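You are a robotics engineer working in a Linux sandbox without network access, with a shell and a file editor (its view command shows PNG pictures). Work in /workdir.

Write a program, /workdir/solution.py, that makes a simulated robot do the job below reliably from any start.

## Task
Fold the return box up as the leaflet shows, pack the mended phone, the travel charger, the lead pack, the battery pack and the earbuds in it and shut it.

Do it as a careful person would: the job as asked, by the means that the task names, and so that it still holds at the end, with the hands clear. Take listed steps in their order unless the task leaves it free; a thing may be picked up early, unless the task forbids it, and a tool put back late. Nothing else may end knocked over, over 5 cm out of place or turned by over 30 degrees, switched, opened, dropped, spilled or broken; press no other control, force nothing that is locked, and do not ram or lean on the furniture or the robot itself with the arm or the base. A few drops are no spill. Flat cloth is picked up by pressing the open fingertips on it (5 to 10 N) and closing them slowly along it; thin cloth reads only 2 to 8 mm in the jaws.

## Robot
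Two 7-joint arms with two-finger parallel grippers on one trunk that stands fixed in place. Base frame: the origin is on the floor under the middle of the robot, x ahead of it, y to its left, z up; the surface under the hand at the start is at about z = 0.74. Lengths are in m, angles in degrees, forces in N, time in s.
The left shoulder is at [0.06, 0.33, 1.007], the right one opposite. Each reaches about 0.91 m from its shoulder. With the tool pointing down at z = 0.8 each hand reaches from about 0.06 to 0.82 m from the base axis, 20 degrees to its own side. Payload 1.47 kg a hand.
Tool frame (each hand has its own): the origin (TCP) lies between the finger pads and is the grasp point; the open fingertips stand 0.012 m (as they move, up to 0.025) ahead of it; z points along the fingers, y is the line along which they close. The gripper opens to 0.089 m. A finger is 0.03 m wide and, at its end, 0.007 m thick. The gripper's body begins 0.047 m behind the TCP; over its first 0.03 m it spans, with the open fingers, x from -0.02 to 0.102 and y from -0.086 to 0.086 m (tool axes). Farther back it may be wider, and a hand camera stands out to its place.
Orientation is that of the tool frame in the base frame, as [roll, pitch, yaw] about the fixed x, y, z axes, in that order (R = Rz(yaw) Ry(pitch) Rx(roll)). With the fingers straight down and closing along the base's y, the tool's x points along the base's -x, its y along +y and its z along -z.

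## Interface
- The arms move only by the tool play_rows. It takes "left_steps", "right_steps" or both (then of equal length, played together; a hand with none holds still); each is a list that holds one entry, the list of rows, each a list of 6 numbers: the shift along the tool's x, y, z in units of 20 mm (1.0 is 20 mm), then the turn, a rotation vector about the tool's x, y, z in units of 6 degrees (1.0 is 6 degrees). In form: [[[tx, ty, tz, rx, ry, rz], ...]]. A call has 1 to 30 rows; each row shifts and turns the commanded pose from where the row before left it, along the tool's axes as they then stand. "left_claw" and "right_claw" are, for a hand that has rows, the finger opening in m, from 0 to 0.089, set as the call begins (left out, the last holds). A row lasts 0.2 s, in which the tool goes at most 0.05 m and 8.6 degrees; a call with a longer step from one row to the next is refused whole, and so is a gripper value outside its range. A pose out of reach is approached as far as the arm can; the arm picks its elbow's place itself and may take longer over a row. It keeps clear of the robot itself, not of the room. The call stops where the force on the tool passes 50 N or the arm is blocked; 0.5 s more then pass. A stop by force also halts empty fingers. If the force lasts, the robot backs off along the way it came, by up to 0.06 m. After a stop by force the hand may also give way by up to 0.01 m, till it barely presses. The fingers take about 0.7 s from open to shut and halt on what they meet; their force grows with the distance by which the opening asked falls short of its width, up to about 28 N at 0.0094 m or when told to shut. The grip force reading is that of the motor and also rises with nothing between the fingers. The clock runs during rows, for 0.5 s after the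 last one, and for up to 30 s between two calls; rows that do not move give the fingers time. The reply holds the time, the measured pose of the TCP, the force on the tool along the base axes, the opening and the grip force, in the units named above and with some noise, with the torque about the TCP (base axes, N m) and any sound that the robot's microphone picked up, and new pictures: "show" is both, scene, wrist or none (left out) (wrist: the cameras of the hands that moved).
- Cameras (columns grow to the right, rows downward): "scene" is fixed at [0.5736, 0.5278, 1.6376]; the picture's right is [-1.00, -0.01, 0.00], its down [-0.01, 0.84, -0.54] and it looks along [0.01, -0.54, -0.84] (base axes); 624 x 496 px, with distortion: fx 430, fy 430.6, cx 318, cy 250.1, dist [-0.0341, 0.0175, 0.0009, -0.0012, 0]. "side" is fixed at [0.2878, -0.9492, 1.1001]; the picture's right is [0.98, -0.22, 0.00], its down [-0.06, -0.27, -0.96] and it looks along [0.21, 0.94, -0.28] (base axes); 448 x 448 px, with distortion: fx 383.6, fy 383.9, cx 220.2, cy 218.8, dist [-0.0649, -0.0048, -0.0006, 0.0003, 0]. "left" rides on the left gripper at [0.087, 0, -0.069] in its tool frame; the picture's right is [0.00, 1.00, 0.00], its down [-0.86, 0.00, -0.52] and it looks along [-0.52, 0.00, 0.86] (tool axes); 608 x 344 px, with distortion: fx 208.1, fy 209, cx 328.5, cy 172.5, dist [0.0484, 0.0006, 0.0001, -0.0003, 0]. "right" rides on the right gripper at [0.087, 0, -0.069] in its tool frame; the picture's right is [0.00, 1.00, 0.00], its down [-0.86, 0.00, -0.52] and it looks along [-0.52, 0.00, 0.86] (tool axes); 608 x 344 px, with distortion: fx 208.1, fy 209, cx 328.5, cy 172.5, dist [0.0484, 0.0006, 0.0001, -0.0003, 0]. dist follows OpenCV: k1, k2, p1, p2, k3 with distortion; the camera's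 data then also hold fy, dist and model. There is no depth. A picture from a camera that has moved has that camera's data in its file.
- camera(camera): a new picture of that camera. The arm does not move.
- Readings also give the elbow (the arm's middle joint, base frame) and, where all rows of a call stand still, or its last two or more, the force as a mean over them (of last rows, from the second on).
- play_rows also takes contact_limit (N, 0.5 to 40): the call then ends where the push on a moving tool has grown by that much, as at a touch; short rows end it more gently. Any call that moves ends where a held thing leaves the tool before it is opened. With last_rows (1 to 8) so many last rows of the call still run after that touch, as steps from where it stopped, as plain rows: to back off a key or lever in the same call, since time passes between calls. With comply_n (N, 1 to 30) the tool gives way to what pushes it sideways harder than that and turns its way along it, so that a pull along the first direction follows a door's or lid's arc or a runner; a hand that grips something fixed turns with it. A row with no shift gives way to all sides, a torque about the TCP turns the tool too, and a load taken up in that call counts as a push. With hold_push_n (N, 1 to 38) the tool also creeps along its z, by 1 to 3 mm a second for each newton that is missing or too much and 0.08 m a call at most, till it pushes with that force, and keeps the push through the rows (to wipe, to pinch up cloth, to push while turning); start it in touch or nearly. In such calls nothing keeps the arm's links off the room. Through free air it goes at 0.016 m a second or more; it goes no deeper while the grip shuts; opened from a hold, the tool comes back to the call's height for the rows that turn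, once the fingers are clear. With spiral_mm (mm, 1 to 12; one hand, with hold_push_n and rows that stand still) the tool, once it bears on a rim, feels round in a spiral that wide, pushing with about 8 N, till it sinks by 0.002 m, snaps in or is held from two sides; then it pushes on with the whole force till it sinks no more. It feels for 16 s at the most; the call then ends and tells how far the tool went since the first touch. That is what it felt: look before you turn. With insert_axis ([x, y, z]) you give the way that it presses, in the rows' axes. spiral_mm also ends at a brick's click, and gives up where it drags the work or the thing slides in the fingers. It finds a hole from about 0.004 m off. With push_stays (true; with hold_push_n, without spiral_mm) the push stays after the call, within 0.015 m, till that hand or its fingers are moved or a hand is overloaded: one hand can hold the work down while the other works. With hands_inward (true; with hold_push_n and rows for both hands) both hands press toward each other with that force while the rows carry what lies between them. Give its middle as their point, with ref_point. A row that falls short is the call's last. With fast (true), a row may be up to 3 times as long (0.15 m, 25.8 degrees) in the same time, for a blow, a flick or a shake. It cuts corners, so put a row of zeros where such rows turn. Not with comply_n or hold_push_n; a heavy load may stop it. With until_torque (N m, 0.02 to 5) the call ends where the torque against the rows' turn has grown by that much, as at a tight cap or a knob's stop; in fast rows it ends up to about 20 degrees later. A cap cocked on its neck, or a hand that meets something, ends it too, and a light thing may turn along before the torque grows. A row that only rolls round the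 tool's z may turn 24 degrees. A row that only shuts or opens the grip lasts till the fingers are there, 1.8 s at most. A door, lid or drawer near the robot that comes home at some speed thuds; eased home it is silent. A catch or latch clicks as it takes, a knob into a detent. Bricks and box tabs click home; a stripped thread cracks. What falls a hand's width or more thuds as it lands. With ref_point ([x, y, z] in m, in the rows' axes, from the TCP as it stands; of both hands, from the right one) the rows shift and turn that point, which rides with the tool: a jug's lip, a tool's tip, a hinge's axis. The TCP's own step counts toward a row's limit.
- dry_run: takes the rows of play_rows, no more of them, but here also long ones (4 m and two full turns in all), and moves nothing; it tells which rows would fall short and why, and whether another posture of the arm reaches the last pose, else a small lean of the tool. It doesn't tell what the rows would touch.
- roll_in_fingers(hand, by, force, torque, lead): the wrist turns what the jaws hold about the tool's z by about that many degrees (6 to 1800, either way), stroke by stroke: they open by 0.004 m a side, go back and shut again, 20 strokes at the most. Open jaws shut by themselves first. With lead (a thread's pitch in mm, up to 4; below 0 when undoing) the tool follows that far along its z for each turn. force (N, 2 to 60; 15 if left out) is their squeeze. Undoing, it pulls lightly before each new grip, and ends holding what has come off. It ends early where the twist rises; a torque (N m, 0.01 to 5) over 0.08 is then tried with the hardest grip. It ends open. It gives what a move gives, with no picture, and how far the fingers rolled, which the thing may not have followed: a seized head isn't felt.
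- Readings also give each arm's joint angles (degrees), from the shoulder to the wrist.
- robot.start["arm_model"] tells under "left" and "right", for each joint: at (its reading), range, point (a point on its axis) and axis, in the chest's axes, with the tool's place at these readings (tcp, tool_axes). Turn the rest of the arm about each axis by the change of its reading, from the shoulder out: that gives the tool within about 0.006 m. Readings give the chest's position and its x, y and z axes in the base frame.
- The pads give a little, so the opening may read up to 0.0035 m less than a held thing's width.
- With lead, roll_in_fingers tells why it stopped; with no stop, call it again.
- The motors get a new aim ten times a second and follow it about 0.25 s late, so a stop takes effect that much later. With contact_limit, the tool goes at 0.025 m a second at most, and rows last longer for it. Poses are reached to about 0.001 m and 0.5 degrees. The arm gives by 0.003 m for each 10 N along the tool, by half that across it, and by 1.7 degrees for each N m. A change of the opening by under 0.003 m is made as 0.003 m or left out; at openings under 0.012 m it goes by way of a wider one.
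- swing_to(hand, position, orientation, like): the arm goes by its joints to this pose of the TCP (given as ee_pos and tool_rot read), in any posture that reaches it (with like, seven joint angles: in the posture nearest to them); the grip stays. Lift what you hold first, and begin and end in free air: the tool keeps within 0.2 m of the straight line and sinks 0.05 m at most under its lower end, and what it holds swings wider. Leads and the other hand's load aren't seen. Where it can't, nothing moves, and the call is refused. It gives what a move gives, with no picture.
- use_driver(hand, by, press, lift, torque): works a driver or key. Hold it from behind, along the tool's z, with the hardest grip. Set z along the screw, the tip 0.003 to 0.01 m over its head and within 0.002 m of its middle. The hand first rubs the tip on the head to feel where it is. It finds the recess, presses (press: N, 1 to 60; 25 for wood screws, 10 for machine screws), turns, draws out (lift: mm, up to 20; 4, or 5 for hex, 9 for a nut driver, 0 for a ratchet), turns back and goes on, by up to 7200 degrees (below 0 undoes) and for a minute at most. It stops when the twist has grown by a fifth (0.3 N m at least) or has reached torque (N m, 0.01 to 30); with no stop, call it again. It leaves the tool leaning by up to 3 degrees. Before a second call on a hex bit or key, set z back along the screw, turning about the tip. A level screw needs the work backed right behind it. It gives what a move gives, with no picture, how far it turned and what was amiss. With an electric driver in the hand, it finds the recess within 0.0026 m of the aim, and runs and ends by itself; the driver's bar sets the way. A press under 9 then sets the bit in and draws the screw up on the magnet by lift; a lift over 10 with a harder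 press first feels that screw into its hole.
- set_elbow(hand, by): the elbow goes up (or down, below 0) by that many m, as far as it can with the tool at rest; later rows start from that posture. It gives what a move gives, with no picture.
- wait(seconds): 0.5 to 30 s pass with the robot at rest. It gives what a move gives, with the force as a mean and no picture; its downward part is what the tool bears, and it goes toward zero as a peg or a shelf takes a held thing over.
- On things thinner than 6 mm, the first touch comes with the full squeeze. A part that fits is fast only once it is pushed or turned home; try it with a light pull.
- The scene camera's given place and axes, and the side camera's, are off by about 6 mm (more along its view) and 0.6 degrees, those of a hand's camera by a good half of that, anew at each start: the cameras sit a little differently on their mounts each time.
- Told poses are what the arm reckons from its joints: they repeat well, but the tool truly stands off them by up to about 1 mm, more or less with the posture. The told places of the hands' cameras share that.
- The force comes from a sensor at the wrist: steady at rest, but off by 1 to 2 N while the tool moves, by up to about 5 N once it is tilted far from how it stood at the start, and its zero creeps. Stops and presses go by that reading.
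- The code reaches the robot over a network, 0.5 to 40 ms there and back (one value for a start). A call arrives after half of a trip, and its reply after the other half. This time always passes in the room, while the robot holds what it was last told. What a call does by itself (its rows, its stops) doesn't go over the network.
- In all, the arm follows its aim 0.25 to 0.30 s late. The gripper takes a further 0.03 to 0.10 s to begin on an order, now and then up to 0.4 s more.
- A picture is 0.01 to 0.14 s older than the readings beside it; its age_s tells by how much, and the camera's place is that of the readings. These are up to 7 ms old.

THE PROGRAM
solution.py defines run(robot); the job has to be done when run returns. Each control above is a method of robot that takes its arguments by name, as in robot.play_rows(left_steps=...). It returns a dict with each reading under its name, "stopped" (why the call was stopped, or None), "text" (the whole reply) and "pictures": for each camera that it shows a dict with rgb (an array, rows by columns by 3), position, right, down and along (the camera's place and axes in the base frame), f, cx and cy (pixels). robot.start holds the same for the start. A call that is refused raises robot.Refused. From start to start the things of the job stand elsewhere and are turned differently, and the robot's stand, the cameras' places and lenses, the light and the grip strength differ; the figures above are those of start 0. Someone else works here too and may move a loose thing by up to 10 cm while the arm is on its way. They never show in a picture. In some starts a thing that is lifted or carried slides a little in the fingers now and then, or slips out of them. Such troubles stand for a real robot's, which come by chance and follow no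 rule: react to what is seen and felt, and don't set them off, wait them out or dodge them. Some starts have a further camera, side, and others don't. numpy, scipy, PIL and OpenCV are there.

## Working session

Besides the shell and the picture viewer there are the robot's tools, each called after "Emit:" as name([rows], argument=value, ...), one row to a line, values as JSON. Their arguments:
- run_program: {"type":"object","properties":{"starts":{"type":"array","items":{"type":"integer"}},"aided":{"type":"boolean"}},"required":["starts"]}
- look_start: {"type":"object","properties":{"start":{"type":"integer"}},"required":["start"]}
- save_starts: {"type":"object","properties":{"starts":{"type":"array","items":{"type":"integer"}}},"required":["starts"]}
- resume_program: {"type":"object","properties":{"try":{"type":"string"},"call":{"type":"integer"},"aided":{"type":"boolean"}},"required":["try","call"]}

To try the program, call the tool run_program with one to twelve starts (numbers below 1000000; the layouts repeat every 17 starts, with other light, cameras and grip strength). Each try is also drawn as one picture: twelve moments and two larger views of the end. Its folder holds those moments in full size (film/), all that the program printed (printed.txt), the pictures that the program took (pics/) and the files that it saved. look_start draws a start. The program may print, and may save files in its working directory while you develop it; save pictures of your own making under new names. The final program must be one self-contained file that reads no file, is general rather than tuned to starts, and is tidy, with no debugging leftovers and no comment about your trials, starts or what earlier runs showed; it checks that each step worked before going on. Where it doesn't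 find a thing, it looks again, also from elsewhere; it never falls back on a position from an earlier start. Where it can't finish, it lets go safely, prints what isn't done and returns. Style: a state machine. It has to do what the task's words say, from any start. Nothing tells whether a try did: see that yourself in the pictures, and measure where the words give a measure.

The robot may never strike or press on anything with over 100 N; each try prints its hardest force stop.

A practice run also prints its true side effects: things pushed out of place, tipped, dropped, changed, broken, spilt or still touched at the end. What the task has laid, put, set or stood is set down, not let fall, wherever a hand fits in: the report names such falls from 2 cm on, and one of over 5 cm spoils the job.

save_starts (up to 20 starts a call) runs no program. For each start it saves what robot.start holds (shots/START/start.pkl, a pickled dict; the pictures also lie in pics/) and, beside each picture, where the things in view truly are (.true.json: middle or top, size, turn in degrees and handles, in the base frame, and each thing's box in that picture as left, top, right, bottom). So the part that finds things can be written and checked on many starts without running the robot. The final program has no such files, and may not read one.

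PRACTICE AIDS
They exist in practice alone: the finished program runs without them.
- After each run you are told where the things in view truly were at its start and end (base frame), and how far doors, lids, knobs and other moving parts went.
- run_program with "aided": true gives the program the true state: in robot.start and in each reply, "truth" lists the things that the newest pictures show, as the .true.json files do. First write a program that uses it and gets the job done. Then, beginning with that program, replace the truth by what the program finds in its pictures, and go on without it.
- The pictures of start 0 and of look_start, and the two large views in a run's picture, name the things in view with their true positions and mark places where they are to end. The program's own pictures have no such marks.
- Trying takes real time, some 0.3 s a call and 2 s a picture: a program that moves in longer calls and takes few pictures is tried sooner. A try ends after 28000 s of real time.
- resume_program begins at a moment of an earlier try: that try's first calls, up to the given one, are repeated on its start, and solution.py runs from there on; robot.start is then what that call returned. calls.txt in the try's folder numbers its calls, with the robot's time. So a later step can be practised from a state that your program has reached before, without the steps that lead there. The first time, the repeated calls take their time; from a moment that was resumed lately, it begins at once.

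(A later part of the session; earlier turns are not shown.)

```bash
cd /workdir && cat src/a_geometry.py src/b_arms.py
```

```text
"""Folds a flat mailer blank into a box, packs five things in it and shuts the lid.

Lengths are in mm, angles in degrees, forces in N. The world frame is the robot's base frame
lifted onto the bench. In the box frame u runs from the front wall to the lid, v to the left
and z up, from the middle of the box's floor.
"""
import enum
import itertools
from collections import Counter, namedtuple

import cv2
import numpy as np
from scipy.optimize import least_squares
from scipy.spatial import cKDTree
from scipy.spatial.transform import Rotation

BENCH_HEIGHT = 740.0
HANDS = ('left', 'right')
SIGN = {'left': 1, 'right': -1}
OTHER = {'left': 'right', 'right': 'left'}
CHANCE = np.random.default_rng(0)


class Trouble(Exception):
    """A step did not go as intended."""


# ---------------------------------------------------------------- frames

def cos(degrees):
    return np.cos(np.radians(degrees))


def sin(degrees):
    return np.sin(np.radians(degrees))


def unit(vectors):
    vectors = np.asarray(vectors, float)
    return vectors / np.maximum(np.linalg.norm(vectors, axis=-1, keepdims=True), 1e-9)


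def rotation(vector):
    return Rotation.from_rotvec(np.radians(vector)).as_matrix()


def frame(position=(0, 0, 0), axes=np.eye(3)):
    result = np.eye(4)
    result[:3, :3], result[:3, 3] = axes, position
    return result


def planar(x, y, yaw):
    return frame((x, y, 0), ((cos(yaw), -sin(yaw), 0), (sin(yaw), cos(yaw), 0), (0, 0, 1)))


def yaw_of(pose):
    return np.degrees(np.arctan2(pose[1, 0], pose[0, 0]))


def place_of(pose):
    return np.array([pose[0, 3], pose[1, 3], yaw_of(pose)])


def shifted(pose, by):
    return frame(by) @ pose


def hinged(point, axis, angle):
    """The motion that turns about a line."""
    axes = rotation(np.multiply(axis, angle))
    return frame(point - axes @ point, axes)


def carry(pose, points):
    """Points taken along by a pose, or by each of a stack of poses."""
    origin = pose[:3, 3] if pose.ndim == 2 else pose[..., None, :3, 3]
    return np.asarray(points, float) @ np.swapaxes(pose[..., :3, :3], -1, -2) + origin


def corners(*spans):
    return np.array(list(itertools.product(*spans)), float)


def lattice(spans, pitch):
    """Points that fill a block, its corners among them."""
    return corners(*(np.linspace(a, b, 1 + int(np.ceil(abs(b - a) / pitch))) for a, b in spans))


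def gap(points, pose, low, high):
    """The distance of points from a block, negative inside it."""
    local = carry(inverse(pose), points)
    beyond = np.maximum(low - local, local - high)
    return length(np.maximum(beyond, 0), axis=-1) + np.minimum(beyond.max(-1), 0)


def excess(value, limit):
    return np.maximum(value - limit, 0)


inverse = np.linalg.inv
length = np.linalg.norm


# ---------------------------------------------------------------- the hand

FINGER_HALF_WIDTH = 14.7
FINGER_THICKNESS = 7.0
EASY_REACH = 160.0, 615.0
EASY_TWIST = 152.0
SHOULDERS = {hand: np.array([60.0, 330.0 * sign, 1007 - BENCH_HEIGHT]) for hand, sign in SIGN.items()}


def tip_depth(opening):
    """How far the fingertips stand ahead of the TCP; they swing on 55 mm links."""
    return np.sqrt(55.0 ** 2 - (opening / 2 - 9.0) ** 2) - 29.9


def attitude(heading, lean_u=0.0, lean_v=0.0):
    """Fingers down, camera toward `heading`, wrist leaning toward +u and +v."""
    return rotation((-lean_v, lean_u, 0)) @ rotation((0, 0, heading)) @ np.diag([1.0, -1.0, -1.0])


def bearing(poses, hand):
    """The direction from the shoulder to the tool."""
    way = poses[..., :3, 3] - SHOULDERS[hand]
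    return np.degrees(np.arctan2(way[..., 1], way[..., 0]))


def twist(poses, hand):
    """How far the wrist is turned from the middle of its range."""
    heading = np.degrees(np.arctan2(poses[..., 1, 0], poses[..., 0, 0]))
    return (heading - bearing(poses, hand) + 180) % 360 - 180


def angles_of(pose, hand):
    """The inverse of `attitude`, with the heading in the range that this wrist can turn through."""
    up = -pose[:3, 2]
    lean_u, lean_v = unit(up[:2]) * np.degrees(np.arctan2(length(up[:2]), up[2]))
    heading = yaw_of(rotation((-lean_v, lean_u, 0)).T @ pose[:3, :3])
    lowest = bearing(pose, hand) - 180
    return np.array([(heading - lowest) % 360 + lowest, lean_u, lean_v])


def fingertip(point, axes, opening=0.0, edge=(0.0, 0.0)):
    """The tool pose that puts the fingertips' middle, or the given edge of them, at a point."""
    return frame(np.subtract(point, axes @ (*edge, tip_depth(opening))), axes)


def raised(pose, height):
    """A tool pose, lifted until its fingertips are at least at that height."""
    return shifted(pose, excess(height, carry(pose, (0, 0, tip_depth(0)))[2]) * UP)


def drawn_back(pose):
    """A tool pose from which the fingers slide over a thing, and to which they leave it."""
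    return pose @ frame((0, 0, -28))


def finger_blocks(opening):
    """Corner points, in the tool frame, of each finger's pad and of its knuckle."""
    tip, inner = tip_depth(opening), opening / 2
    blocks = []
    for sign in (-1, 1):
        blocks.append(corners((-15, 15), (sign * inner, sign * (inner + 11)), (tip, tip - 36)))
        blocks.append(np.r_[corners((-16, 16), (sign * inner, sign * (inner + 13)), (tip - 33,)),
                            corners((-19, 19), (sign * inner / 4, sign * (inner + 35)), (tip - 54, -47))])
    return blocks


def hand_outline(opening, pitch):
    """Points, in the tool frame, that fill the fingers, the gripper's body and the camera."""
    tip, inner = tip_depth(opening), opening / 2
    wide = max(55.0, inner + 42)
    blocks = [((-19, 19), (-inner - 33, inner + 33), (tip - 54, tip - 64)),
              ((-22, 35), (-wide, wide), (-47, -82)), ((-52, 0), (-36, 36), (-82, -120)),
              ((50, 110), (-20, 20), (-62, -100))]
    for sign in (-1, 1):
        blocks += [((-15, 15), (sign * inner, sign * (inner + 8)), (tip, tip - 20)),
                   ((-15, 15), (sign * inner, sign * (inner + 13)), (tip - 30, tip - 42))]
    return np.concatenate([lattice(block, pitch) for block in blocks])


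def stretch(poses, hand):
    """The distance from the shoulder to the wrist joint that tool poses ask for."""
    along = poses[..., :3, 2]
    arm = poses[..., :3, 3] - 247 * along - SHOULDERS[hand]
    across = unit(arm - along * np.sum(arm * along, -1, keepdims=True))
    return length(arm - 76 * across, axis=-1)


def strain(poses, hand, spare=0.0):
    """By how much tool poses go beyond what the arm does with ease."""
    reach = stretch(poses, hand)
    return (excess(EASY_REACH[0] + spare, reach) + excess(reach, EASY_REACH[1] - spare)
            + excess(abs(twist(poses, hand)), EASY_TWIST - spare / 2))


# ---------------------------------------------------------------- the box and the things

CARD = 2.7
Panel = namedtuple('Panel', 'parent hinge outward outline')
UP = np.array([0.0, 0.0, 1.0])


def panel(parent, outward, outline):
    """A panel of the flat blank; its outline begins on the crease that joins it to its parent."""
    outline = np.array(outline, float)
    return Panel(parent, np.r_[outline[0], CARD / 2], np.r_[outward, 0.0], outline)


def strip(parent, near, far):
    """A panel that lies across the blank, from (u, half width) at its crease to its far edge."""
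    return panel(parent, (np.sign(near[0]), 0),
                 [(near[0], -near[1]), near, far, (far[0], -far[1])])


def blank_panels():
    panels = {
        'floor': strip(None, (-61.5, 111.5), (61.5, 111.5)),
        'front wall': strip('floor', (-61.5, 113), (-108.5, 113)),
        'wall top': strip('front wall', (-108.5, 112), (-115.4, 112)),
        'inner wall': strip('wall top', (-115.4, 109), (-160.4, 106.4)),
        'back wall': strip('floor', (61.5, 111), (108.7, 111)),
        'lid': strip('back wall', (108.7, 107.8), (221.4, 107.8)),
        'flap': strip('lid', (221.4, 102.2), (259.8, 90.3)),
    }
    for hand, sign in SIGN.items():
        def mirrored(*points):
            return np.array(points) * (1, sign)
        side = f'{hand} side'
        panels[side] = panel('floor', (0, sign), mirrored(
            (-58, 111.5), (58, 111.5), (58, 158.7), (-58, 158.7)))
        panels[f'{hand} front ear'] = panel(side, (-1, 0), mirrored(
            (-58, 114.5), (-58, 156.7), (-98, 156.7), (-118.2, 146.5), (-118.2, 114.5)))
        panels[f'{hand} back ear'] = panel(side, (1, 0), mirrored(
            (58, 114.5), (58, 156.7), (92.5, 156.7), (112.7, 146.5), (112.7, 114.5)))
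        panels[f'{hand} wing'] = panel('lid', (0, sign), mirrored(
            (115, 107.8), (214.8, 107.8), (199.7, 146), (157, 146), (138.8, 136.4), (122.8, 124.3), (116.3, 116)))
        panels[f'{hand} tab'] = panel('inner wall', (-1, 0), mirrored(
            (-160.4, 45), (-160.4, 78), (-163.4, 78), (-163.4, 45)))
    return panels


PANELS = blank_panels()


def panel_frames(folds):
    """Where each panel's flat coordinates lie in the box frame, given the creases' angles."""
    frames = {None: np.eye(4)}
    for name, part in PANELS.items():
        frames[name] = frames[part.parent]
        if folds.get(name):
            frames[name] = frames[name] @ hinged(part.hinge, np.cross(part.outward, UP), folds[name])
    return frames


def within(outline, points):
    """Which points lie in a convex outline."""
    edges = np.roll(outline, -1, 0) - outline
    offsets = points[:, None, :2] - outline
    turns = edges[:, 0] * offsets[..., 1] - edges[:, 1] * offsets[..., 0]
    return np.all(turns >= 0, 1) | np.all(turns <= 0, 1)


def box_points(folds, pitch=25):
    """Points spread over all panels, in the box frame."""
    frames, points = panel_frames(folds), []
    for name, part in PANELS.items():
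        grid = lattice(zip(part.outline.min(0), part.outline.max(0)), pitch)
        flat = np.r_[grid[within(part.outline, grid)], part.outline]
        points.append(carry(frames[name], np.c_[flat, np.full(len(flat), CARD / 2)]))
    return np.concatenate(points)


def box_blocks(box, folds):
    """Each panel but the floor as a block: pose, low corner, high corner."""
    frames = panel_frames(folds)
    return [(box @ frames[name], np.r_[part.outline.min(0), 0], np.r_[part.outline.max(0), CARD])
            for name, part in PANELS.items() if part.parent]


# size: between the jaws, along the pads, high. rounding: of the upright edges and of the others.
# berth: its u and v in the box and the direction in which the jaws close on it there.
Kind = namedtuple('Kind', 'size rounding berth')
THINGS = {
    'mended phone': Kind((44, 98, 16), (7, 1), (30, 0, 0)),
    'travel charger': Kind((42, 36, 23), (3, 2), (-22, 31.5, 90)),
    'earbuds': Kind((48, 38, 22), (6, 6), (-22, -30, 90)),
    'lead pack': Kind((68, 38, 20), (0.5, 0.5), (3, -80, 0)),
    'battery pack': Kind((58, 40, 17), (0.5, 0.5), (2, 79, 0)),
}


def hull_of(kind):
    """Points that span a thing's shape, about the middle of its underside."""
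    (width, depth, height), (corner, bevel) = kind.size, kind.rounding
    angles = np.r_[0:360:90][:, None] + np.linspace(0.01, 89.99, 4)
    ring = np.stack([cos(angles), sin(angles)], -1).reshape(-1, 2)
    centres = np.sign(ring) * (width / 2 - corner, depth / 2 - corner)
    return np.array([(*point, height / 2 + end * (height / 2 - bevel * (1 - sin(slope))))
                     for end in (-1, 1) for slope in (0, 35, 70)
                     for point in centres + ring * (corner - bevel * (1 - cos(slope)))])


HULLS = {name: hull_of(kind) for name, kind in THINGS.items()}


def thing_block(name, pose):
    size = np.array(THINGS[name].size, float)
    return pose, size * (-0.5, -0.5, 0), size * (0.5, 0.5, 1)


def heights_of(name, pose):
    """The heights of a thing's lowest and highest points."""
    heights = carry(pose, HULLS[name])[:, 2]
    return heights.min(), heights.max()


def tilt_of(pose):
    return np.degrees(np.arccos(min(pose[2, 2], 1)))


def berth_of(name):
    return shifted(planar(*THINGS[name].berth), CARD * UP)


def mismatch(pose, other):
    """How far apart two poses of a thing are, and how far turned; a half turn counts as none."""
    x, y, yaw = place_of(inverse(pose) @ other)
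    return np.hypot(x, y), abs((yaw + 90) % 180 - 90)


# ---------------------------------------------------------------- the arms

class Slipped(Trouble):
    """What a hand held has left its fingers."""


class Arms:
    """Moves both hands through tool poses and keeps the newest readings."""

    ROW_SHIFT, ROW_TURN, ROWS_PER_CALL = 45.0, 8.2, 30

    def __init__(self, robot):
        self.robot = robot
        self.reading = dict(robot.start)
        self.aim = {hand: self.pose(hand) for hand in HANDS}
        self.clicks = 0

    def pose(self, hand):
        position = np.multiply(self.reading[f'{hand}_ee_pos'], 1000) - BENCH_HEIGHT * UP
        return frame(position, Rotation.from_euler('xyz', self.reading[f'{hand}_tool_rot'], degrees=True).as_matrix())

    def force(self, hand):
        return np.array(self.reading[f'{hand}_force'], float)

    def opening(self, hand):
        return 1000 * self.reading[f'{hand}_width']

    def note(self, reply):
        self.reading.update(reply)
        self.clicks += sum(line.count('click') for line in reply['text'].splitlines() if line.startswith('heard'))
        return reply

    def wait(self, seconds):
        self.note(self.robot.wait(seconds=seconds))

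    def picture(self, hand):
        return self.note(self.robot.camera(camera=hand))['pictures'][hand]

    def paths(self, ways, step):
        """Cuts the hands' ways into equally many rows that keep within the robot's limits."""
        legs = max(map(len, ways.values()))
        paths = {hand: [self.aim[hand]] for hand in ways}
        for leg in range(legs):
            ends = {}
            for hand, way in ways.items():
                ends[hand] = [np.r_[pose[:3, 3], angles_of(pose, hand)]
                              for pose in (paths[hand][-1], way[min(leg, len(way) - 1)])]
            rows = max(max(length(b[:3] - a[:3]) / step, length(b[3:] - a[3:]) / self.ROW_TURN)
                       for a, b in ends.values())
            rows = max(1, int(np.ceil(rows - 1e-6)))
            while True:
                pieces = {hand: [frame(x[:3], attitude(*x[3:])) for x in np.linspace(a, b, rows + 1)]
                          for hand, (a, b) in ends.items()}
                if all(6 * length(self.row(a, b)[3:]) < 8.55
                       for piece in pieces.values() for a, b in zip(piece, piece[1:])):
                    break
                rows += 1
            for hand, piece in pieces.items():
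                paths[hand] += piece[1:]
        return paths

    @staticmethod
    def row(start, end):
        step = inverse(start) @ end
        turn = np.degrees(Rotation.from_matrix(step[:3, :3]).as_rotvec())
        return [float(x) for x in np.r_[step[:3, 3] / 20, turn / 6]]

    def move(self, ways, jaws=None, pause=0, step=ROW_SHIFT, free=False, holding=False, **options):
        """Plays ways (hand: list of poses), then `pause` still rows. Tells whether a touch ended it.

        `free` says that the ways end in free air, where falling short does no harm and aim and true pose
        can be brought into step.
        """
        jaws = jaws or {}
        paths = self.paths({**{hand: [self.aim[hand]] for hand in jaws}, **ways}, step)
        for path in paths.values():
            path += [path[-1]] * pause
        options.update({f'{hand}_claw': float(np.clip(width, 0, 89)) / 1000 for hand, width in jaws.items()})
        done, total = 0, len(next(iter(paths.values()))) - 1
        while done < total:
            last = min(total, done + self.ROWS_PER_CALL)
            for hand, path in paths.items():
                options[f'{hand}_steps'] = [[self.row(*path[i:i + 2]) for i in range(done, last)]]
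            reply = self.note(self.robot.play_rows(**options))
            short = 'out of reach' in reply['text']
            for hand, path in paths.items():
                self.aim[hand] = path[last]
            if reply['stopped'] or short or 'hold_push_n' in options or (free and last == total):
                self.aim.update({hand: self.pose(hand) for hand in paths})
            if 'held thing' in str(reply['stopped']):
                if holding:
                    raise Slipped('the load left the fingers')
                rest = {hand: path[last:] for hand, path in paths.items()}
                return self.move(rest, free=free)
            if reply['stopped'] and 'contact_limit' in options:
                return True
            if reply['stopped'] or (short and not free):
                raise Trouble(f'the arm was held up: {reply["stopped"] or "out of reach"}')
            done = last
        return False

    def go(self, hand, *poses, jaws=None, **options):
        way = list(poses) or [self.aim[hand]]
        return self.move({hand: way}, None if jaws is None else {hand: jaws}, **options)

    def squeeze(self, hand):
        """Shuts the jaws and returns the width at which they halt."""
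        self.go(hand, jaws=0, pause=4)
        return self.opening(hand)

    def swing(self, hand, pose):
        """Goes to a pose by the joints, which leaves the elbow up and the wrist unwound."""
        like = [15 - SIGN[hand] * bearing(pose, hand), 5, -15, 115, 0, 60, SIGN[hand] * twist(pose, hand)]
        self.note(self.robot.swing_to(
            hand=hand, position=((pose[:3, 3] + BENCH_HEIGHT * UP) / 1000).tolist(), like=[float(x) for x in like],
            orientation=Rotation.from_matrix(pose[:3, :3]).as_euler('xyz', degrees=True).tolist()))
        self.aim[hand] = self.pose(hand)

    def is_cramped(self, hand):
        joints = self.reading[f'{hand}_joint angles']
        return joints[1] < -50 or not -40 < joints[2] < 60 or abs(joints[4]) > 70

    def above(self, hand, height):
        return raised(self.aim[hand], height)

    def press(self, hand, force, drift=(0, 0, 0)):
        """Presses down and keeps the push on. The hand draws back as the arm's give would creep outward."""
        pose = self.aim[hand]
        back = unit((SHOULDERS[hand] - pose[:3, 3]) * (1, 1, 0)) * force * 0.175 + drift
        self.go(hand, *[shifted(pose, back * share) for share in (0, 0, 0, 0.33, 0.67, 1)], pause=2,
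                hold_push_n=force, push_stays=True, insert_axis=[float(x) for x in -pose[2, :3]])
```

```bash
cd /workdir && cat src/e_bench.py src/f_steps.py src/g_plans.py
```

```text
# ---------------------------------------------------------------- the bench

class Bench:
    """The bench's front edge and back wall, and the room that its furnishings leave."""

    LEAFLET_SLANT = 0.45
    LEAFLET_DEPTH = 245.0
    LOW_HEIGHT = 82.0
    STAND_FRONT = 175.0

    def __init__(self, views):
        total, count = 0, 0
        for view in views:
            wood = (abs(view.red) < 0.07) & (abs(view.blue) < 0.12) & (view.colour[..., 1] > 0.3)
            wood = cv2.morphologyEx(cv2.medianBlur(wood.astype(np.uint8), 3), cv2.MORPH_OPEN, disc(3))
            wood, seen = view.from_above(wood.astype(np.float32))
            total, count = total + wood * seen, count + seen
        share = total / np.maximum(count, 1)
        rise = np.convolve(np.sum(share > 0.7, 1), (1, 1, 1, -1, -1, -1), 'same')
        front = np.argmax(rise[:100])
        self.edge, self.wall = GRID[[front, front + 110 + np.argmin(rise[front + 110:])], 0, 0]
        self.bare = (share > 0.15) | (GRID[..., 0] < self.edge + 12)
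        self.distance = np.full(share.shape, np.inf)

    def map_furnishings(self, box, things):
        """Takes all that is neither bare wood, nor the blank, nor one of the things, for furnishings."""
        loose = np.zeros(self.bare.shape, np.uint8)
        for outline in panel_outlines(box, {}) + [carry(pose, HULLS[name] * 1.3) for name, pose in things.items()]:
            fill(loose, cells_of(outline))
        free = cv2.morphologyEx(cv2.dilate(loose, disc(3)) | self.bare, cv2.MORPH_CLOSE, disc(2))
        self.distance = CELL * np.subtract(*(cv2.distanceTransform(mask, cv2.DIST_L2, 5) for mask in (free, 1 - free)))

    def room(self, points):
        """How far points are from the furnishings: leaflets that lean on the wall, and low things before them."""
        foot = points - points[..., 2:] * (self.LEAFLET_SLANT, 0, 0)
        cells = cells_of(foot).round().astype(int)
        row, column = (np.clip(cells[..., 1 - axis], 0, size - 1) for axis, size in enumerate(self.distance.shape))
        overhead = np.minimum(points[..., 2] - self.LOW_HEIGHT, self.wall - self.LEAFLET_DEPTH - foot[..., 0])
        return np.minimum(np.maximum(self.distance[row, column], overhead), self.wall - points[..., 0])

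    def is_free(self, spots):
        return (spots[..., 0] > self.edge + 10) & (abs(spots[..., 1]) < 600) & (self.room(spots * (1, 1, 0)) > -15)

    def cropped(self, view):
        """The view, with whatever is white among the furnishings no longer taken for card."""
        rows, columns = np.indices(view.clear.shape)
        view.card[self.room(view.on_level(np.stack([columns, rows], -1), 0)) < 8] = 0
        return view


# ---------------------------------------------------------------- tool poses in the box frame

class Crease:
    """The tool poses that put a fingertip's edge against the panel beyond a crease."""

    def __init__(self, point, outward, span, heading):
        self.point, self.span = np.r_[point, 0.0], span
        self.outward, self.axes = np.array([cos(outward), sin(outward), 0]), attitude(heading)

    def at(self, out, height, opening=0.0):
        edge = -(self.outward @ self.axes)[:2] * (FINGER_HALF_WIDTH, FINGER_THICKNESS + opening / 2)
        return fingertip(self.point + out * self.outward + height * UP, self.axes, opening, edge)

    def arc(self, angle, radius):
        return self.at(radius * cos(angle), radius * sin(angle) + np.interp(angle, (60, 180), (0, CARD)))

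    def beside(self, height):
        return self.at(self.span + 6, height)


# One hand works the crease while the other holds the blank down at `hold`, with a `drift` that
# readies it for the worker's push. Card springs back, so a panel is bent well past its place.
Fold = namedtuple('Fold', 'hand crease hold force drift preload peak')
FOLDS = {
    'front wall': Fold('left', Crease((-61.5, 62.5), 180, 101.5, 90),
                       fingertip((20, -50, 0), attitude(0, 0, -14)), 30, (-2, 0, 0), 8, None),
    'flap': Fold('left', Crease((221.4, 10), 0, 38.5, 90),
                 fingertip((125, 0, 0), attitude(-90, -25)), 30, (2, 0, 0), 14, 110),
    **{f'{hand} {part}': Fold(hand, Crease((u, v * sign), 90 * sign, span, -90 * sign),
                              fingertip((hold_u, -hold_v * sign, 0), attitude(0, 0, -12 * sign)),
                              28, (0, 2 * sign, 0), 12, peak)
       for hand, sign in SIGN.items()
       for part, u, v, span, hold_u, hold_v, peak in (('side', -15, 111.5, 47.2, 20, 62, 157),
                                                      ('wing', 179, 107.8, 38, 175, 58, 160))},
}
FRONT_PANELS = ('front wall', 'wall top', 'inner wall', 'left tab', 'right tab')
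TRAY_PANELS = [name for name in PANELS if name not in ('back wall', 'lid', 'flap', 'left wing', 'right wing')]
EARS = {'back': 1, 'front': -1}
EAR_PEAKS = {'back': 135, 'front': 152}
LID_HINGE = np.array([61.5, 0, 48.6])
LID_DEPTH = 112.7
FLAP_DEPTH = 39.0
TUCK_OPENING = 70.0
FLOOR_HOLD = fingertip((20, -20, 0), attitude(-90, -10, -15))
WALL_PRESS = fingertip((-57, -45, 57), attitude(0, 0, -10))
SIDE_GRIP = frame((0, 111.5, 42), attitude(0))
WING_GRIP = frame((168, 106, 31), attitude(0))
LOOKOUT = {hand: fingertip((50, 120 * sign, 190), attitude(0, -20)) for hand, sign in SIGN.items()}
CLOSE_UPS = [{hand: fingertip((10, 115 * sign, height), attitude(heading * sign)) for hand, sign in SIGN.items()}
             for height, heading in ((90, 0), (110, 85))]
FAR_LOOKOUT = {hand: fingertip((510, 170 * sign, 210), attitude(0, -36)) for hand, sign in SIGN.items()}
ASIDE = {hand: fingertip((400, 430 * sign, 220), attitude(0)) for hand, sign in SIGN.items()}
ROUND_VIEWS = (-90, -90, -28), (10, -60, 0), (10, 60, 0), (-90, 90, -28)
REST = {hand: fingertip((400, 300 * sign, 220), attitude(0)) for hand, sign in SIGN.items()}


def behind_ear(hand, ear, angle):
    """The pose in which the fingers lie against the outside of an upright side's ear at that angle.

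    They lean away from it and touch it low down; higher up they would tip the side and wedge the ear.
    """
    sign, end = SIGN[hand], EARS[ear]
    axes = attitude(-sign * (90 if ear == 'front' else 135), 0, sign * np.interp(angle, (55, 125), (14, -12)))
    along = np.array([end * cos(angle), -sign * sin(angle), 0])
    outward = np.array([end * sin(angle), sign * cos(angle), 0])
    fingers = np.r_[corners((-15, 15), (-7, 7), (0,)), corners((-15, 15), (-11, 11), (-35,))] @ axes.T
    root = np.array([58 * end, 111.5 * sign, 10])
    return fingertip(root + 36 * along + (CARD / 2 - np.min(fingers @ outward)) * outward, axes)


def astride(u, height, opening=0.0, lean=0.0):
    """The pose that puts one fingertip on the inner wall while the other is outside the front wall."""
    return fingertip((u, 62.5, height), attitude(90, -lean), opening, (0, opening / 2))


def lid_pusher(u, height, lean=0):
    return fingertip((u, 20, height), attitude(0, 0, lean), edge=(-FINGER_HALF_WIDTH, 0))


def on_lid(angle, radius):
    """The pose that holds the lid at that angle from the upright, leaning aside for the other hand."""
    u, _, height = LID_HINGE + rotation((0, -angle, 0)) @ (CARD / 2, 0, radius)
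    return lid_pusher(u, height, min(25, angle / 2))


def tucker(u, height, lean=0):
    return fingertip((u, 0, height), attitude(180, lean), TUCK_OPENING, (-FINGER_HALF_WIDTH, 0))


def lifted_wing(angle, rise=0.0):
    return hinged(PANELS['back wall'].hinge, (0, -1, 0), angle) @ shifted(WING_GRIP, rise * UP)


# ---------------------------------------------------------------- the steps of the job

State = enum.Enum('State', 'SURVEY LOOK CHOOSE INSPECT RETRIEVE PARK SLIDE SIDE FRONT_WALL FOLD RAISE_LID PACK SHUT RECOVER DONE')

# folds: the angle at which the step leaves each crease, and the least that counts as done.
# poses: the (hand, pose) pairs for which the step needs reach and room.
# settles: the angles to which the step brings creases that were folded before.
Step = namedtuple('Step', 'name state folds poses settles', defaults=[{}])


def fold_poses(name):
    hand, crease, hold = FOLDS[name][:3]
    return [(hand, crease.beside(0)), (hand, crease.beside(80)), (OTHER[hand], hold)]


def side_step(hand):
    sweeps = [(hand, behind_ear(hand, ear, angle)) for ear in EARS for angle in (-50, -20, 10, 60)]
    return Step(f'{hand} side', State.SIDE,
                {f'{hand} side': (84, 66), **{f'{hand} {ear} ear': (83, 50) for ear in EARS}},
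                fold_poses(f'{hand} side') + sweeps)


SHUT_POSES = [('left', lid_pusher(205, 160)), ('left', lid_pusher(205, 70)), ('left', lifted_wing(0)),
              ('right', tucker(-90, 40, -22)), ('right', tucker(-85, 78))]
STEPS = [
    side_step('left'), side_step('right'),
    Step('front wall', State.FRONT_WALL, {'front wall': (89.3, 78), 'wall top': (88, 0), 'inner wall': (91, 0)},
         fold_poses('front wall'), {'front wall': 89.3, 'wall top': 88, 'inner wall': 91,
                                    **{f'{hand} {part}': 89.5 for hand in HANDS for part in ('side', 'front ear')}}),
    *(Step(name, State.FOLD, {name: angles}, fold_poses(name))
      for name, angles in (('left wing', (95, 78)), ('right wing', (95, 78)), ('flap', (55, 35)))),
    Step('raising the lid', State.RAISE_LID, {'back wall': (37, 30)}, SHUT_POSES, {'left wing': 90}),
    Step('packing', State.PACK, {'back wall': (37, 0)}, SHUT_POSES),
    Step('keeping the lid raised', State.RAISE_LID, {'back wall': (37, 30)}, SHUT_POSES),
    Step('shutting the lid', State.SHUT, {'back wall': (87.3, 80), 'lid': (92.7, 86), 'flap': (87, 0)}, SHUT_POSES),
]


# ---------------------------------------------------------------- where to work on the box

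HAND_CORNERS = hand_outline(0, 200)
SHUT_HAND = hand_outline(0, 12)
BESIDE_LID = lattice(((80, 215), (-150, 150), (0, 0)), 12)


def hindrance(boxes, step, bench, spare=0.0):
    """For each pose of the box, by how much it lacks the reach, room and support that a step needs."""
    worst = 0
    for hand, pose in step.poses:
        tools = boxes @ pose
        points = carry(tools, HAND_CORNERS)
        cramped = excess(10 + spare, bench.room(points).min(1)) + excess(bench.STAND_FRONT + spare, tools[:, 0, 3])
        foremost = np.where(points[..., 2] < 0.5, points[..., 0], 0).max(1)
        on_edge = excess(14 + spare / 2, abs(foremost - bench.edge + 4))
        worst = np.maximum(worst, strain(tools, hand, spare) + cramped + on_edge)
    front = carry(boxes, corners((-61.5,), (-111.5, 0, 111.5), (0,)))[..., 0] - bench.edge
    return worst + excess(np.add((-35, 4, -35), spare / 2), front).max(1)


def sweep_of(box, place, folds):
    """The points that the box, and the fingers which slide it, pass through on the way to a place."""
    points = np.r_[box_points(folds), carry(SIDE_GRIP, hand_outline(30, 30))]
    way = np.array([planar(*values) for values in np.linspace(place_of(box), place_of(place), 9)])
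    return carry(way, points).reshape(-1, 3)


def work_zone(box, place, folds, step):
    """The points near the bench that have to be free of things for a step done at a place."""
    points = [carry(place @ pose, SHUT_HAND) for _, pose in step.poses]
    if place is not box:
        points.append(sweep_of(box, place, folds))
    if step.state is State.RAISE_LID:
        points.append(carry(place, BESIDE_LID))
    points = np.concatenate(points)
    return points[points[:, 2] < 40]


def in_the_way(zone, things):
    return [name for name, pose in things.items() if len(zone) and gap(zone, *thing_block(name, pose)).min() < 7]


def choose_place(box, folds, steps, bench, things, must_move):
    """Where the box should lie for the next step: as it lies if that will do, else where most steps can be done."""
    if hindrance(box[None], steps[0], bench)[0] < 1 and not must_move:
        return box
    places = corners(bench.edge + np.arange(65, 260, 8), np.arange(-120, 201, 20), np.arange(-16, 41, 4))
    boxes = np.array([planar(*values) for values in places])
    distance = length((places - place_of(box)) * (1, 1, 2), axis=1)
    cost = 3 * hindrance(boxes, steps[0], bench, 8) + distance / 25 + must_move * excess(40, distance)
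    best = np.argsort(cost)[:1200]
    boxes, cost, card = boxes[best], cost[best], carry(boxes[best], box_points(folds))
    cost += 3 * (excess(15, bench.room(card).min(1)) + excess(bench.STAND_FRONT + 20, card[..., 0].min(1)))
    for step in steps[1:]:
        cost += np.minimum(hindrance(boxes, step, bench, 5), 12) / 3
    best = np.argsort(cost)[:60]
    moved = [len(in_the_way(work_zone(box, place, folds, steps[0]), things)) for place in boxes[best]]
    place = boxes[best[np.argmin(cost[best] + 3 * np.array(moved))]]
    return box if length((place_of(place) - place_of(box)) * (1, 1, 3)) < 8 else place


# ---------------------------------------------------------------- how to carry a thing

# pose: the tool's, in the thing's frame. width: the thing's between the jaws. opening: theirs as they come down.
Grip = namedtuple('Grip', 'cost pose width opening')
# goal: the thing's pose once it is set down.
Transfer = namedtuple('Transfer', 'cost hand grip goal')
HOVER_HEIGHT = 62.0
CARRY_HEIGHT = 56.0
TRAVEL_HEIGHT = 165.0


def flat_grips(name):
    """The ways to take a thing from above, upright or tilted about the line on which the jaws close."""
    width, depth, height = THINGS[name].size
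    for heading, across, cost in ((90, width, 0), (-90, width, 0), (0, depth, 2), (180, depth, 2)):
        for tilt in (0, -14, 14, -28, 28) if across < 75 else ():
            axes = attitude(heading, tilt * cos(heading), tilt * sin(heading))
            level = (height - 11 if across > 60 else 5) + 12 * abs(sin(tilt))
            yield Grip(cost + abs(tilt) / 5, fingertip((0, 0, level), axes, across), across, across + 16)


def stray_grips(name, pose, whim):
    """The ways to take a thing however it lies: by any two faces that are steep enough.

    `whim` varies their costs, so that a grip that has failed is not chosen for ever.
    """
    size, hull = THINGS[name].size, carry(pose, HULLS[name])
    middle = hull.mean(0)
    for index, sign, lean in itertools.product(range(3), (1, -1), (0, -18, 18)):
        closing, width = sign * pose[:3, index], size[index]
        if width > 75 or abs(closing[2]) > 0.72:
            continue
        down = rotation(closing * lean) @ unit(closing * closing[2] - UP)
        axes = np.transpose([np.cross(closing, down), closing, down])
        half_length, _, half_depth = ((hull - middle) @ axes).max(0)
        for aside, (spare, offset) in itertools.product((0, -0.4, 0.4), ((16, 0), (16, -5), (16, 5), (7, 0))):
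            tool = fingertip(middle + axes @ (aside * half_length, offset, min(4, 18 - half_depth)), axes, width)
            lowest = carry(tool, hand_outline(width + spare, 200))[:, 2].min()
            cost = (abs(lean) / 6 + 10 * abs(closing[2]) + 8 * abs(aside) + (16 - spare + abs(offset)) / 2
                    + 6 * (index == 2) + 2 * excess(5, lowest) + CHANCE.uniform(0, whim))
            yield Grip(cost, inverse(pose) @ shifted(tool, excess(5, lowest) * UP), width, width + spare)


def awkwardness(hand, tool, opening, bench, blocks):
    """By how much a hand that comes down to a pose lacks reach and room."""
    tools = np.array([tool, drawn_back(tool), *(raised(drawn_back(tool), height) for height in (HOVER_HEIGHT, 120))])
    points = carry(tools[:3], hand_outline(opening, 14)).reshape(-1, 3)
    gaps = np.array([min(gap(points, *block).min() for block in blocks), bench.room(points).min() - 3])
    between = carry(tool, lattice(((0, 0), (-opening / 2, opening / 2), (0, 0)), 2))
    return (strain(tools, hand).max() + stretch(tool, hand) / 200 + np.sum(excess(7, gaps) + 3 * excess(1, gaps))
            + 60 * any(gap(between, *block).min() < 0 for block in blocks)
            + excess(200, length((tool - ASIDE[OTHER[hand]])[:2, 3])) / 5)


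def plan_transfer(grips, pose, goals, bench, blocks):
    """The easiest way to bring a thing to one of the goals, which come with a cost each."""
    picks = [(grip.cost + awkwardness(hand, pose @ grip.pose, grip.opening, bench, blocks), hand, grip)
             for grip in grips for hand in HANDS if strain(pose @ grip.pose, hand) < 150]
    best = Transfer(np.inf, None, None, None)
    for (cost, hand, grip), (extra, goal) in itertools.product(sorted(picks, key=lambda pick: pick[0]), goals):
        if cost + extra + strain(goal @ grip.pose, hand) < best.cost - 2:
            total = cost + extra + awkwardness(hand, goal @ grip.pose, grip.width + 5, bench, blocks)
            best = min(best, Transfer(total, hand, grip, goal), key=lambda transfer: transfer.cost)
    if best.hand is None:
        raise Trouble('a thing lies out of reach')
    return best


def parking_goals(name, pose, box, zone, bench, others):
    """Free spots within either hand's reach, the better the nearer they are and the farther from the zone."""
    radius = length(THINGS[name].size[:2]) / 2
    spots = GRID[::5, ::5].reshape(-1, 3)
    spots = spots[(spots[:, 0] > bench.edge + radius + 15) & (bench.room(spots) > radius + 25)]
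    distance = cKDTree(zone[:, :2]).query(spots[:, :2])[0] - radius
    cost = excess(100, distance) / 8 + excess(25, distance) + length(spots - pose[:3, 3], axis=1) / 80
    for block in others:
        cost += excess(radius + 30, gap(spots, *block))
    costs = [cost + np.interp(length((spots - SHOULDERS[hand])[:, :2], axis=1), (580, 680, 1500), (0, 6, 400))
             for hand in HANDS]
    return [(cost[index] + extra, planar(*spots[index, :2], yaw)) for cost in costs for index in np.argsort(cost)[:7]
            for extra, yaw in ((0, yaw_of(pose)), *((1, yaw_of(box) + turn) for turn in (0, 90, 180, 270)))]


def laid_over(name, pose):
    """How a thing that lies aslant stands on the bench after the hand has turned it flat as far as it can."""
    axes = rotation(unit(np.cross(pose[2, :3], UP)) * excess(tilt_of(pose), 35))
    return frame(-heights_of(name, frame(axes=axes))[0] * UP, axes)


def level_way(start, stations, turn, turning_leg):
    """Tool poses from a start through some points; on one leg the tool turns about the upright."""
    way = [start]
    for leg, station in enumerate(stations):
        before, angle = way[-1], turn * (leg == turning_leg)
        count = 1 + int(max(length(station - before[:3, 3]) / 36, abs(angle) / 8))
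        way += [frame(before[:3, 3] + share * (station - before[:3, 3]), planar(0, 0, share * angle)[:3, :3] @ before[:3, :3])
                for share in np.linspace(0, 1, count + 1)[1:]]
    return way


def plan_way(name, transfer, source, box, folds, bench):
    """The tool poses that take a lifted thing to above its goal: straight, round the raised lid, or else over it."""
    _, hand, (_, grip, width, _), goal = transfer
    start = shifted(source @ grip, max(CARRY_HEIGHT - heights_of(name, source)[0], 15) * UP)
    end = frame(np.r_[(goal @ grip)[:2, 3], start[2, 3]], (goal @ grip)[:3, :3])
    outline = np.r_[hand_outline(width, 25), carry(inverse(grip), lattice(zip(*thing_block(name, source)[1:]), 14))]
    card = carry(box, box_points(folds, 10))
    lid = cKDTree(card[card[:, 2] > CARRY_HEIGHT - 4])
    (u, v, z), (end_u, end_v, _) = carry(inverse(box), [start[:3, 3], end[:3, 3]])
    detours = [[], [(u, v, z + 95), (end_u, end_v, z + 95)]]
    detours += [[(u + out, lane, z), (inlet, lane, z)] for lane in (v, -240, -205, -175, 175, 205, 240)
                for out in (0, -60, 60) for inlet in (end_u, -30)]
    courses = [np.r_[carry(box, np.reshape(detour, (-1, 3))), [end[:3, 3]]] for detour in detours]
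    efforts = [length(np.diff(np.r_[[start[:3, 3]], course], axis=0) * (1, 1, 8), axis=1).sum() / 50 for course in courses]
    turn = (angles_of(end, hand) - angles_of(start, hand))[0]
    best = np.inf, None
    for effort, course in sorted(zip(efforts, courses), key=lambda pair: pair[0]):
        for leg in range(len(course)) if effort < best[0] - 1 else ():
            way = np.array(level_way(start, course, turn, leg))
            points = carry(way, outline)
            nearest = np.minimum(lid.query(points, distance_upper_bound=20)[0], bench.room(points) + 6).min(1)
            cost = effort + np.sum(excess(18, nearest) ** 2 / 10 + strain(way, hand) / 10)
            best = min(best, (cost, list(way)), key=lambda pair: pair[0])
    return best[1]
```

```bash
cd /workdir && sed -n 1,330p src/h_job.py
```

```text
# ---------------------------------------------------------------- the job

class Job:
    """A state machine. After every action LOOK checks the result and chooses the next action."""

    TRIES_ALLOWED = {State.FRONT_WALL: 6, State.PACK: 20}
    TROUBLES_ALLOWED = 16
    CREASE_DWELL = 10

    def __init__(self, robot):
        self.robot, self.arms = robot, Arms(robot)
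        self.mounts = {hand: np.zeros(6) for hand in HANDS}
        self.box = self.bench = self.place = self.zone = None
        self.folds, self.things, self.packed = {}, {}, set()
        self.views, self.doubts, self.stray = [], {}, None
        self.steps, self.tries, self.unchecked = list(STEPS), Counter(), False

    @property
    def step(self):
        return self.steps[0]

    def run(self):
        actions = {State.SURVEY: self.survey, State.LOOK: self.look, State.CHOOSE: self.choose,
                   State.INSPECT: self.inspect, State.RETRIEVE: self.retrieve, State.PARK: self.park, State.SLIDE: self.slide,
                   State.SIDE: self.fold_side, State.FRONT_WALL: self.fold_front_wall, State.FOLD: self.fold_panel,
                   State.RAISE_LID: self.raise_lid, State.PACK: self.pack, State.SHUT: self.shut,
                   State.RECOVER: self.recover}
        state = State.SURVEY
        while state is not State.DONE:
            try:
                state = actions[state]()
            except (Trouble, self.robot.Refused) as trouble:
                print(f'{state.name} ({self.step.name}): {trouble}')
                self.tries['troubles'] += 1
                state = State.RECOVER if self.tries['troubles'] <= self.TROUBLES_ALLOWED else State.DONE
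        self.finish()

    def recover(self):
        """Lets go and lifts the hands, one after the other."""
        for hand in sorted(HANDS, key=lambda hand: abs(self.arms.force(hand)[2])):
            self.arms.aim[hand] = self.arms.pose(hand)
            opening = self.arms.opening(hand)
            if opening > 1:
                self.arms.go(hand, jaws=opening + 8, pause=3)
            self.arms.go(hand, self.arms.above(hand, 170), step=25, free=True)
        return State.LOOK if self.bench else State.SURVEY

    def finish(self):
        try:
            if self.steps:
                print('Not done:', ', '.join(step.name for step in self.steps))
                self.recover()
            self.arms.move({hand: [REST[hand]] for hand in HANDS}, free=True)
        except (Trouble, self.robot.Refused) as trouble:
            print(f'The hands did not reach their rest: {trouble}')

    # ------------------------------------------------------------ moving about the box

    def follow(self, hand, *poses, **options):
        return self.arms.go(hand, *(self.box @ pose for pose in poses), **options)

    def together(self, ways, jaws=None, **options):
        return self.arms.move({hand: [self.box @ pose for pose in way] for hand, way in ways.items()}, jaws, **options)

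    def felt(self, hand):
        return self.arms.force(hand) @ self.box[:3, :3]

    def lift(self, height):
        self.arms.move({hand: [self.arms.above(hand, height)] for hand in HANDS}, free=True)

    # ------------------------------------------------------------ looking

    def view(self, hand, picture=None):
        picture = picture or self.arms.picture(hand)
        return View(picture, self.arms.pose(hand), self.arms.opening(hand), self.mounts[hand])

    def views_from(self, poses):
        self.arms.move({hand: [pose] for hand, pose in poses.items()}, dict.fromkeys(poses, 0), pause=2, free=True)
        return [self.view(hand) for hand in poses]

    def may_lie_at(self, spot):
        """Whether a spot is on the open bench."""
        return self.bench.is_free(spot) and not within(PANELS['floor'].outline, carry(inverse(self.box), [spot]))[0]

    def notice(self, views):
        for name in THINGS:
            pose = None if name in self.packed else find_thing(views, name, self.may_lie_at, self.things)
            if pose is not None:
                self.things[name] = pose

    def search(self, names):
        """Looks from further places for as long as one of the named things is missing."""
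        for x, y, lean in ((380, 150, 0), (420, 380, -15), (520, 200, -36), (480, 380, -36)):
            if not set(names) <= set(self.things):
                self.notice(self.views_from({hand: fingertip((x, y * SIGN[hand], 230), attitude(0, lean)) for hand in HANDS}))

    def track(self, ignoring=()):
        """Follows the box through the small shifts that working on it brings about."""
        box = refit_box([self.view(hand) for hand in HANDS], self.box, self.folds,
                        [name for name in PANELS if name not in ignoring])
        if box is None:
            raise Trouble('the box is not where it was')
        self.box = box

    def wide_views(self):
        return self.views_from(REST) + self.views_from(FAR_LOOKOUT)

    def survey(self):
        """Finds the blank, the things and the bench's room, and how the hand cameras sit on their mounts."""
        start = self.robot.start['pictures']
        views = [self.view(hand, None if self.tries['troubles'] else start.get(hand)) for hand in HANDS]
        for hand in sorted(HANDS, key=lambda hand: SIGN[hand] * self.arms.aim[hand][1, 3]):
            self.arms.swing(hand, REST[hand])
        views += self.wide_views()
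        self.box = find_box(views, {})
        if self.box is None:
            raise Trouble('the blank is not in sight')
        for poses in (LOOKOUT, *CLOSE_UPS):
            views += self.views_from({hand: self.box @ poses[hand] for hand in HANDS})
        self.box = fit_box(views, self.box, {}, (9, 4, 2), mounts=list(self.mounts.values()))
        if agreement(views, self.box, {}) < 0.6:
            raise Trouble('the blank does not show clearly')
        self.bench = Bench(views)
        self.notice(views[2:8])
        self.search(THINGS)
        self.bench.map_furnishings(self.box, self.things)
        return State.LOOK

    def overview(self):
        self.lift(TRAVEL_HEIGHT)
        views = self.views_from({hand: self.box @ LOOKOUT[hand] for hand in HANDS})
        for hand in HANDS:
            if self.arms.is_cramped(hand):
                self.arms.swing(hand, self.box @ LOOKOUT[hand])
        return [self.bench.cropped(view) for view in views]

    def locate(self, views):
        """Measures the box's pose, and the creases that were last worked on. Tells whether it could."""
        expected = {name: angles[0] for name, angles in self.step.folds.items()} if self.unchecked else {}
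        result = measure_box(views, self.box, self.folds, expected)
        if result is None:
            return False
        box, self.folds = result
        if self.unchecked and self.step_is_done():
            self.folds.update(self.step.settles)
        if 0 < self.folds.get('back wall', 0) < 60:
            box = fit_box(views, box, self.folds, (5, 3, 2), TRAY_PANELS)
        else:
            box = fit_box(views, box, self.folds, (3, 2))
        self.box, self.unchecked = box, False
        return True

    def step_is_done(self):
        if self.step.state is State.PACK:
            return self.packed == set(THINGS)
        if self.step.state is State.FRONT_WALL and not self.arms.clicks and self.tries['pressing the tabs'] < 2:
            return False
        return all(self.is_folded(name) for name in self.step.folds)

    def is_folded(self, name):
        return self.folds.get(name, 0) >= self.step.folds[name][1]

    def is_in_berth(self, name, pose):
        size = np.array(THINGS[name].size)
        return (abs(carry(inverse(self.box @ berth_of(name)) @ pose, HULLS[name])) < size * (0.5, 0.5, 1) + (6, 6, 12)).all()

    def loose_things(self):
        return {name: pose for name, pose in self.things.items() if name not in self.packed}

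    def look(self):
        views = self.views = self.overview()
        if not self.locate(views) and not self.locate(views + [self.bench.cropped(view) for view in self.wide_views()]):
            self.tries['troubles'] += 4
            raise Trouble('the box is not in sight')
        self.things.update({name: self.box @ berth_of(name) for name in self.packed})
        self.notice(views)
        return State.CHOOSE

    def views_around(self, spot):
        hand = 'left' if spot[1] > 0 else 'right'
        self.arms.go(OTHER[hand], ASIDE[OTHER[hand]])
        views = []
        for x, y, lean in ROUND_VIEWS + CHANCE.uniform(-1, 1, (4, 3)) * (15, 20, 0):
            pose = fingertip((max(spot[0] + x, 270), spot[1] + y, TRAVEL_HEIGHT), attitude(0, lean), 89)
            self.arms.go(hand, pose, jaws=89, pause=2, free=True)
            views.append(self.view(hand))
        return views

    def inspect(self):
        """Finds out how a thing lies that was packed, has slipped, or was not where it should be."""
        name, spot = self.doubts.popitem()
        spots = lattice(((-120, 120), (-120, 120), (8, 64)), 7) + spot * (1, 1, 0)
        spots, others = spots[self.bench.is_free(spots)], self.others(name)
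        pose = find_stray(self.views, name, spots, others)
        if pose is None or not self.is_in_berth(name, pose):
            pose = find_stray(self.views + self.views_around(spot), name, spots, others)
        if pose is None:
            return State.CHOOSE
        if self.is_in_berth(name, pose):
            self.packed.add(name)
            self.things[name] = self.box @ berth_of(name)
            return State.CHOOSE
        self.packed.discard(name)
        nearest = gap(carry(self.box, box_points(self.folds, 10)), *thing_block(name, pose)).min()
        if nearest > 20 and heights_of(name, pose)[1] < THINGS[name].size[2] + 9:
            self.things[name] = planar(*place_of(pose))
            return State.CHOOSE
        self.things[name], self.stray = pose, name
        return State.RETRIEVE

    def choose(self):
        if self.doubts:
            return State.INSPECT
        while self.steps and self.step_is_done():
            self.steps.pop(0)
        if not self.steps or self.tries[self.step.name] >= self.TRIES_ALLOWED.get(self.step.state, 4):
            return State.DONE
        loose = self.loose_things()
        may_slide = self.is_upright('left side') and not self.folds.get('back wall') and self.tries['slide', self.step.name] < 3
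        must_move = self.tries[self.step.name] == 3 and self.tries['slid after', self.step.name] < 3
        self.place = choose_place(self.box, self.folds, self.steps, self.bench, loose, must_move) if may_slide else self.box
        self.zone = work_zone(self.box, self.place, self.folds, self.step)
        if in_the_way(self.zone, loose) and self.tries['park', self.step.name] < 6:
            return State.PARK
        if self.place is not self.box:
            return State.SLIDE
        self.tries[self.step.name] += 1
        self.unchecked = True
        return self.step.state

    def is_upright(self, name):
        return self.folds.get(name, 0) > 70

    # ------------------------------------------------------------ folding

    def hold(self, fold):
        """Holds the blank down with one hand and brings the other over the panel's edge."""
        holder, beside = OTHER[fold.hand], fold.crease.beside
        self.together({holder: [raised(fold.hold, height) for height in (90, 25, 11, 2.5)],
                       fold.hand: [beside(90), beside(30)]}, dict.fromkeys(HANDS, 0))
        self.arms.press(holder, fold.force, self.box[:3, :3] @ fold.drift)

    def bench_level(self, hand, crease, zero):
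        """The aim's height at which the fingertip beside a panel just touches the bench, or would if that reached so far."""
        lag = (self.arms.pose(hand) - self.arms.aim[hand])[2, 3]
        for level in np.array((-0.4, -1.3, -2.2)) - lag:
            self.follow(hand, crease.beside(level), pause=2)
            push = (self.felt(hand) - zero)[2]
            if push > 0.8:
                return level + excess(push, 1.2) / 3.3
        return 0.3 - lag

    def engage(self, hand, crease, preload, level=None):
        """Pushes a fingertip straight against a flat panel's cut edge, so that friction will take the edge along.

        Returns the shift of the hand's aim that gives this push, and the force as it reads without any.
        """
        if self.follow(hand, crease.at(crease.span + (6 if level is None else 11), 3), contact_limit=6):
            raise Trouble('something lies beside the panel')
        self.follow(hand, pause=2)
        zero = self.felt(hand)
        if level is None:
            level = self.bench_level(hand, crease, zero)
            shift = level * UP - crease.outward * preload / 1.7
        else:
            shift = level * UP
        self.follow(hand, crease.at(crease.span + 3, level), shifted(crease.at(crease.span, 0), shift), pause=2)
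        for _ in range(3):
            force = self.felt(hand) - zero
            error = (force - crease.outward * preload) * (1, 1, 0)
            if length(error) < 2 and force[2] < 3:
                break
            shift += error / 2.2 + UP * excess(force[2], 1.5) / 4
            self.follow(hand, shifted(crease.at(crease.span, 0), shift), pause=2)
        return shift, zero

    def bend(self, name):
        """Breaks a panel's crease by its edge, gets under the edge and bends the panel over."""
        hand, crease, *_, preload, peak = FOLDS[name]
        span, grip = crease.span, crease.span - 9
        self.track()
        for attempt in range(3):
            if attempt or self.folds.get(name, 0) < 12:
                shift, zero = self.engage(hand, crease, preload + 2 * attempt)
                self.follow(hand, *(shifted(crease.arc(angle, span), shift * (1 + angle / 250))
                                    for angle in (3, 8, 15, 23, 32)), pause=1)
            self.follow(hand, crease.beside(16), crease.beside(5), crease.beside(2), pause=2)
            zero = self.felt(hand)
            self.follow(hand, *(crease.at(span * cos(angle) - np.interp(angle, (45, 90), (5, 0)),
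                                          max(1.5, span * sin(angle) - 9))
                                for angle in (15, 22, 30, 38, 48, 58, 70, 82)), pause=2)
            if length(self.felt(hand) - zero) > 1.2:
                break
            self.follow(hand, crease.at(10, span + 12), crease.beside(span + 12), crease.beside(30))
        else:
            raise Trouble(f'the {name} does not come up')
        self.follow(hand, *(crease.arc(angle, grip) for angle in (*np.arange(95, peak - 8, 13), peak - 7, peak)), pause=1)
        if peak > 120:
            self.arms.wait(self.CREASE_DWELL)
        self.follow(hand, *(crease.arc(angle, grip) for angle in np.arange(peak - 18, 100, -18)),
                    crease.arc(85, span - 4), crease.arc(72, span + 3), raised(crease.arc(72, span + 20), 75), pause=1)

    def fold_panel(self):
        self.hold(FOLDS[self.step.name])
        self.bend(self.step.name)
        return State.LOOK

    def fold_side(self):
        """Stands a side up and bends both its ears inward."""
        name, hand = self.step.name, FOLDS[self.step.name].hand
        self.hold(FOLDS[name])
        if not self.is_folded(name):
            self.bend(name)
        for ear in EARS:
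            if not self.is_folded(f'{hand} {ear} ear'):
                start = behind_ear(hand, ear, -50)
                self.arms.go(hand, self.arms.above(hand, 75))
                self.follow(hand, raised(start, 75), raised(start, 22), start,
                            *(behind_ear(hand, ear, angle) for angle in np.linspace(-35, EAR_PEAKS[ear], 12)))
                self.arms.wait(4)
                self.follow(hand, *(behind_ear(hand, ear, angle) for angle in (125, 108, 90, 72)),
                            raised(behind_ear(hand, ear, 72), 75))
        return State.LOOK

    def fold_front_wall(self):
        """Stands the front wall up, rolls its inner half over the ears and clicks the tabs into the floor."""
        self.hold(FOLDS['front wall'])
        if self.folds.get('front wall', 0) < 25:
```

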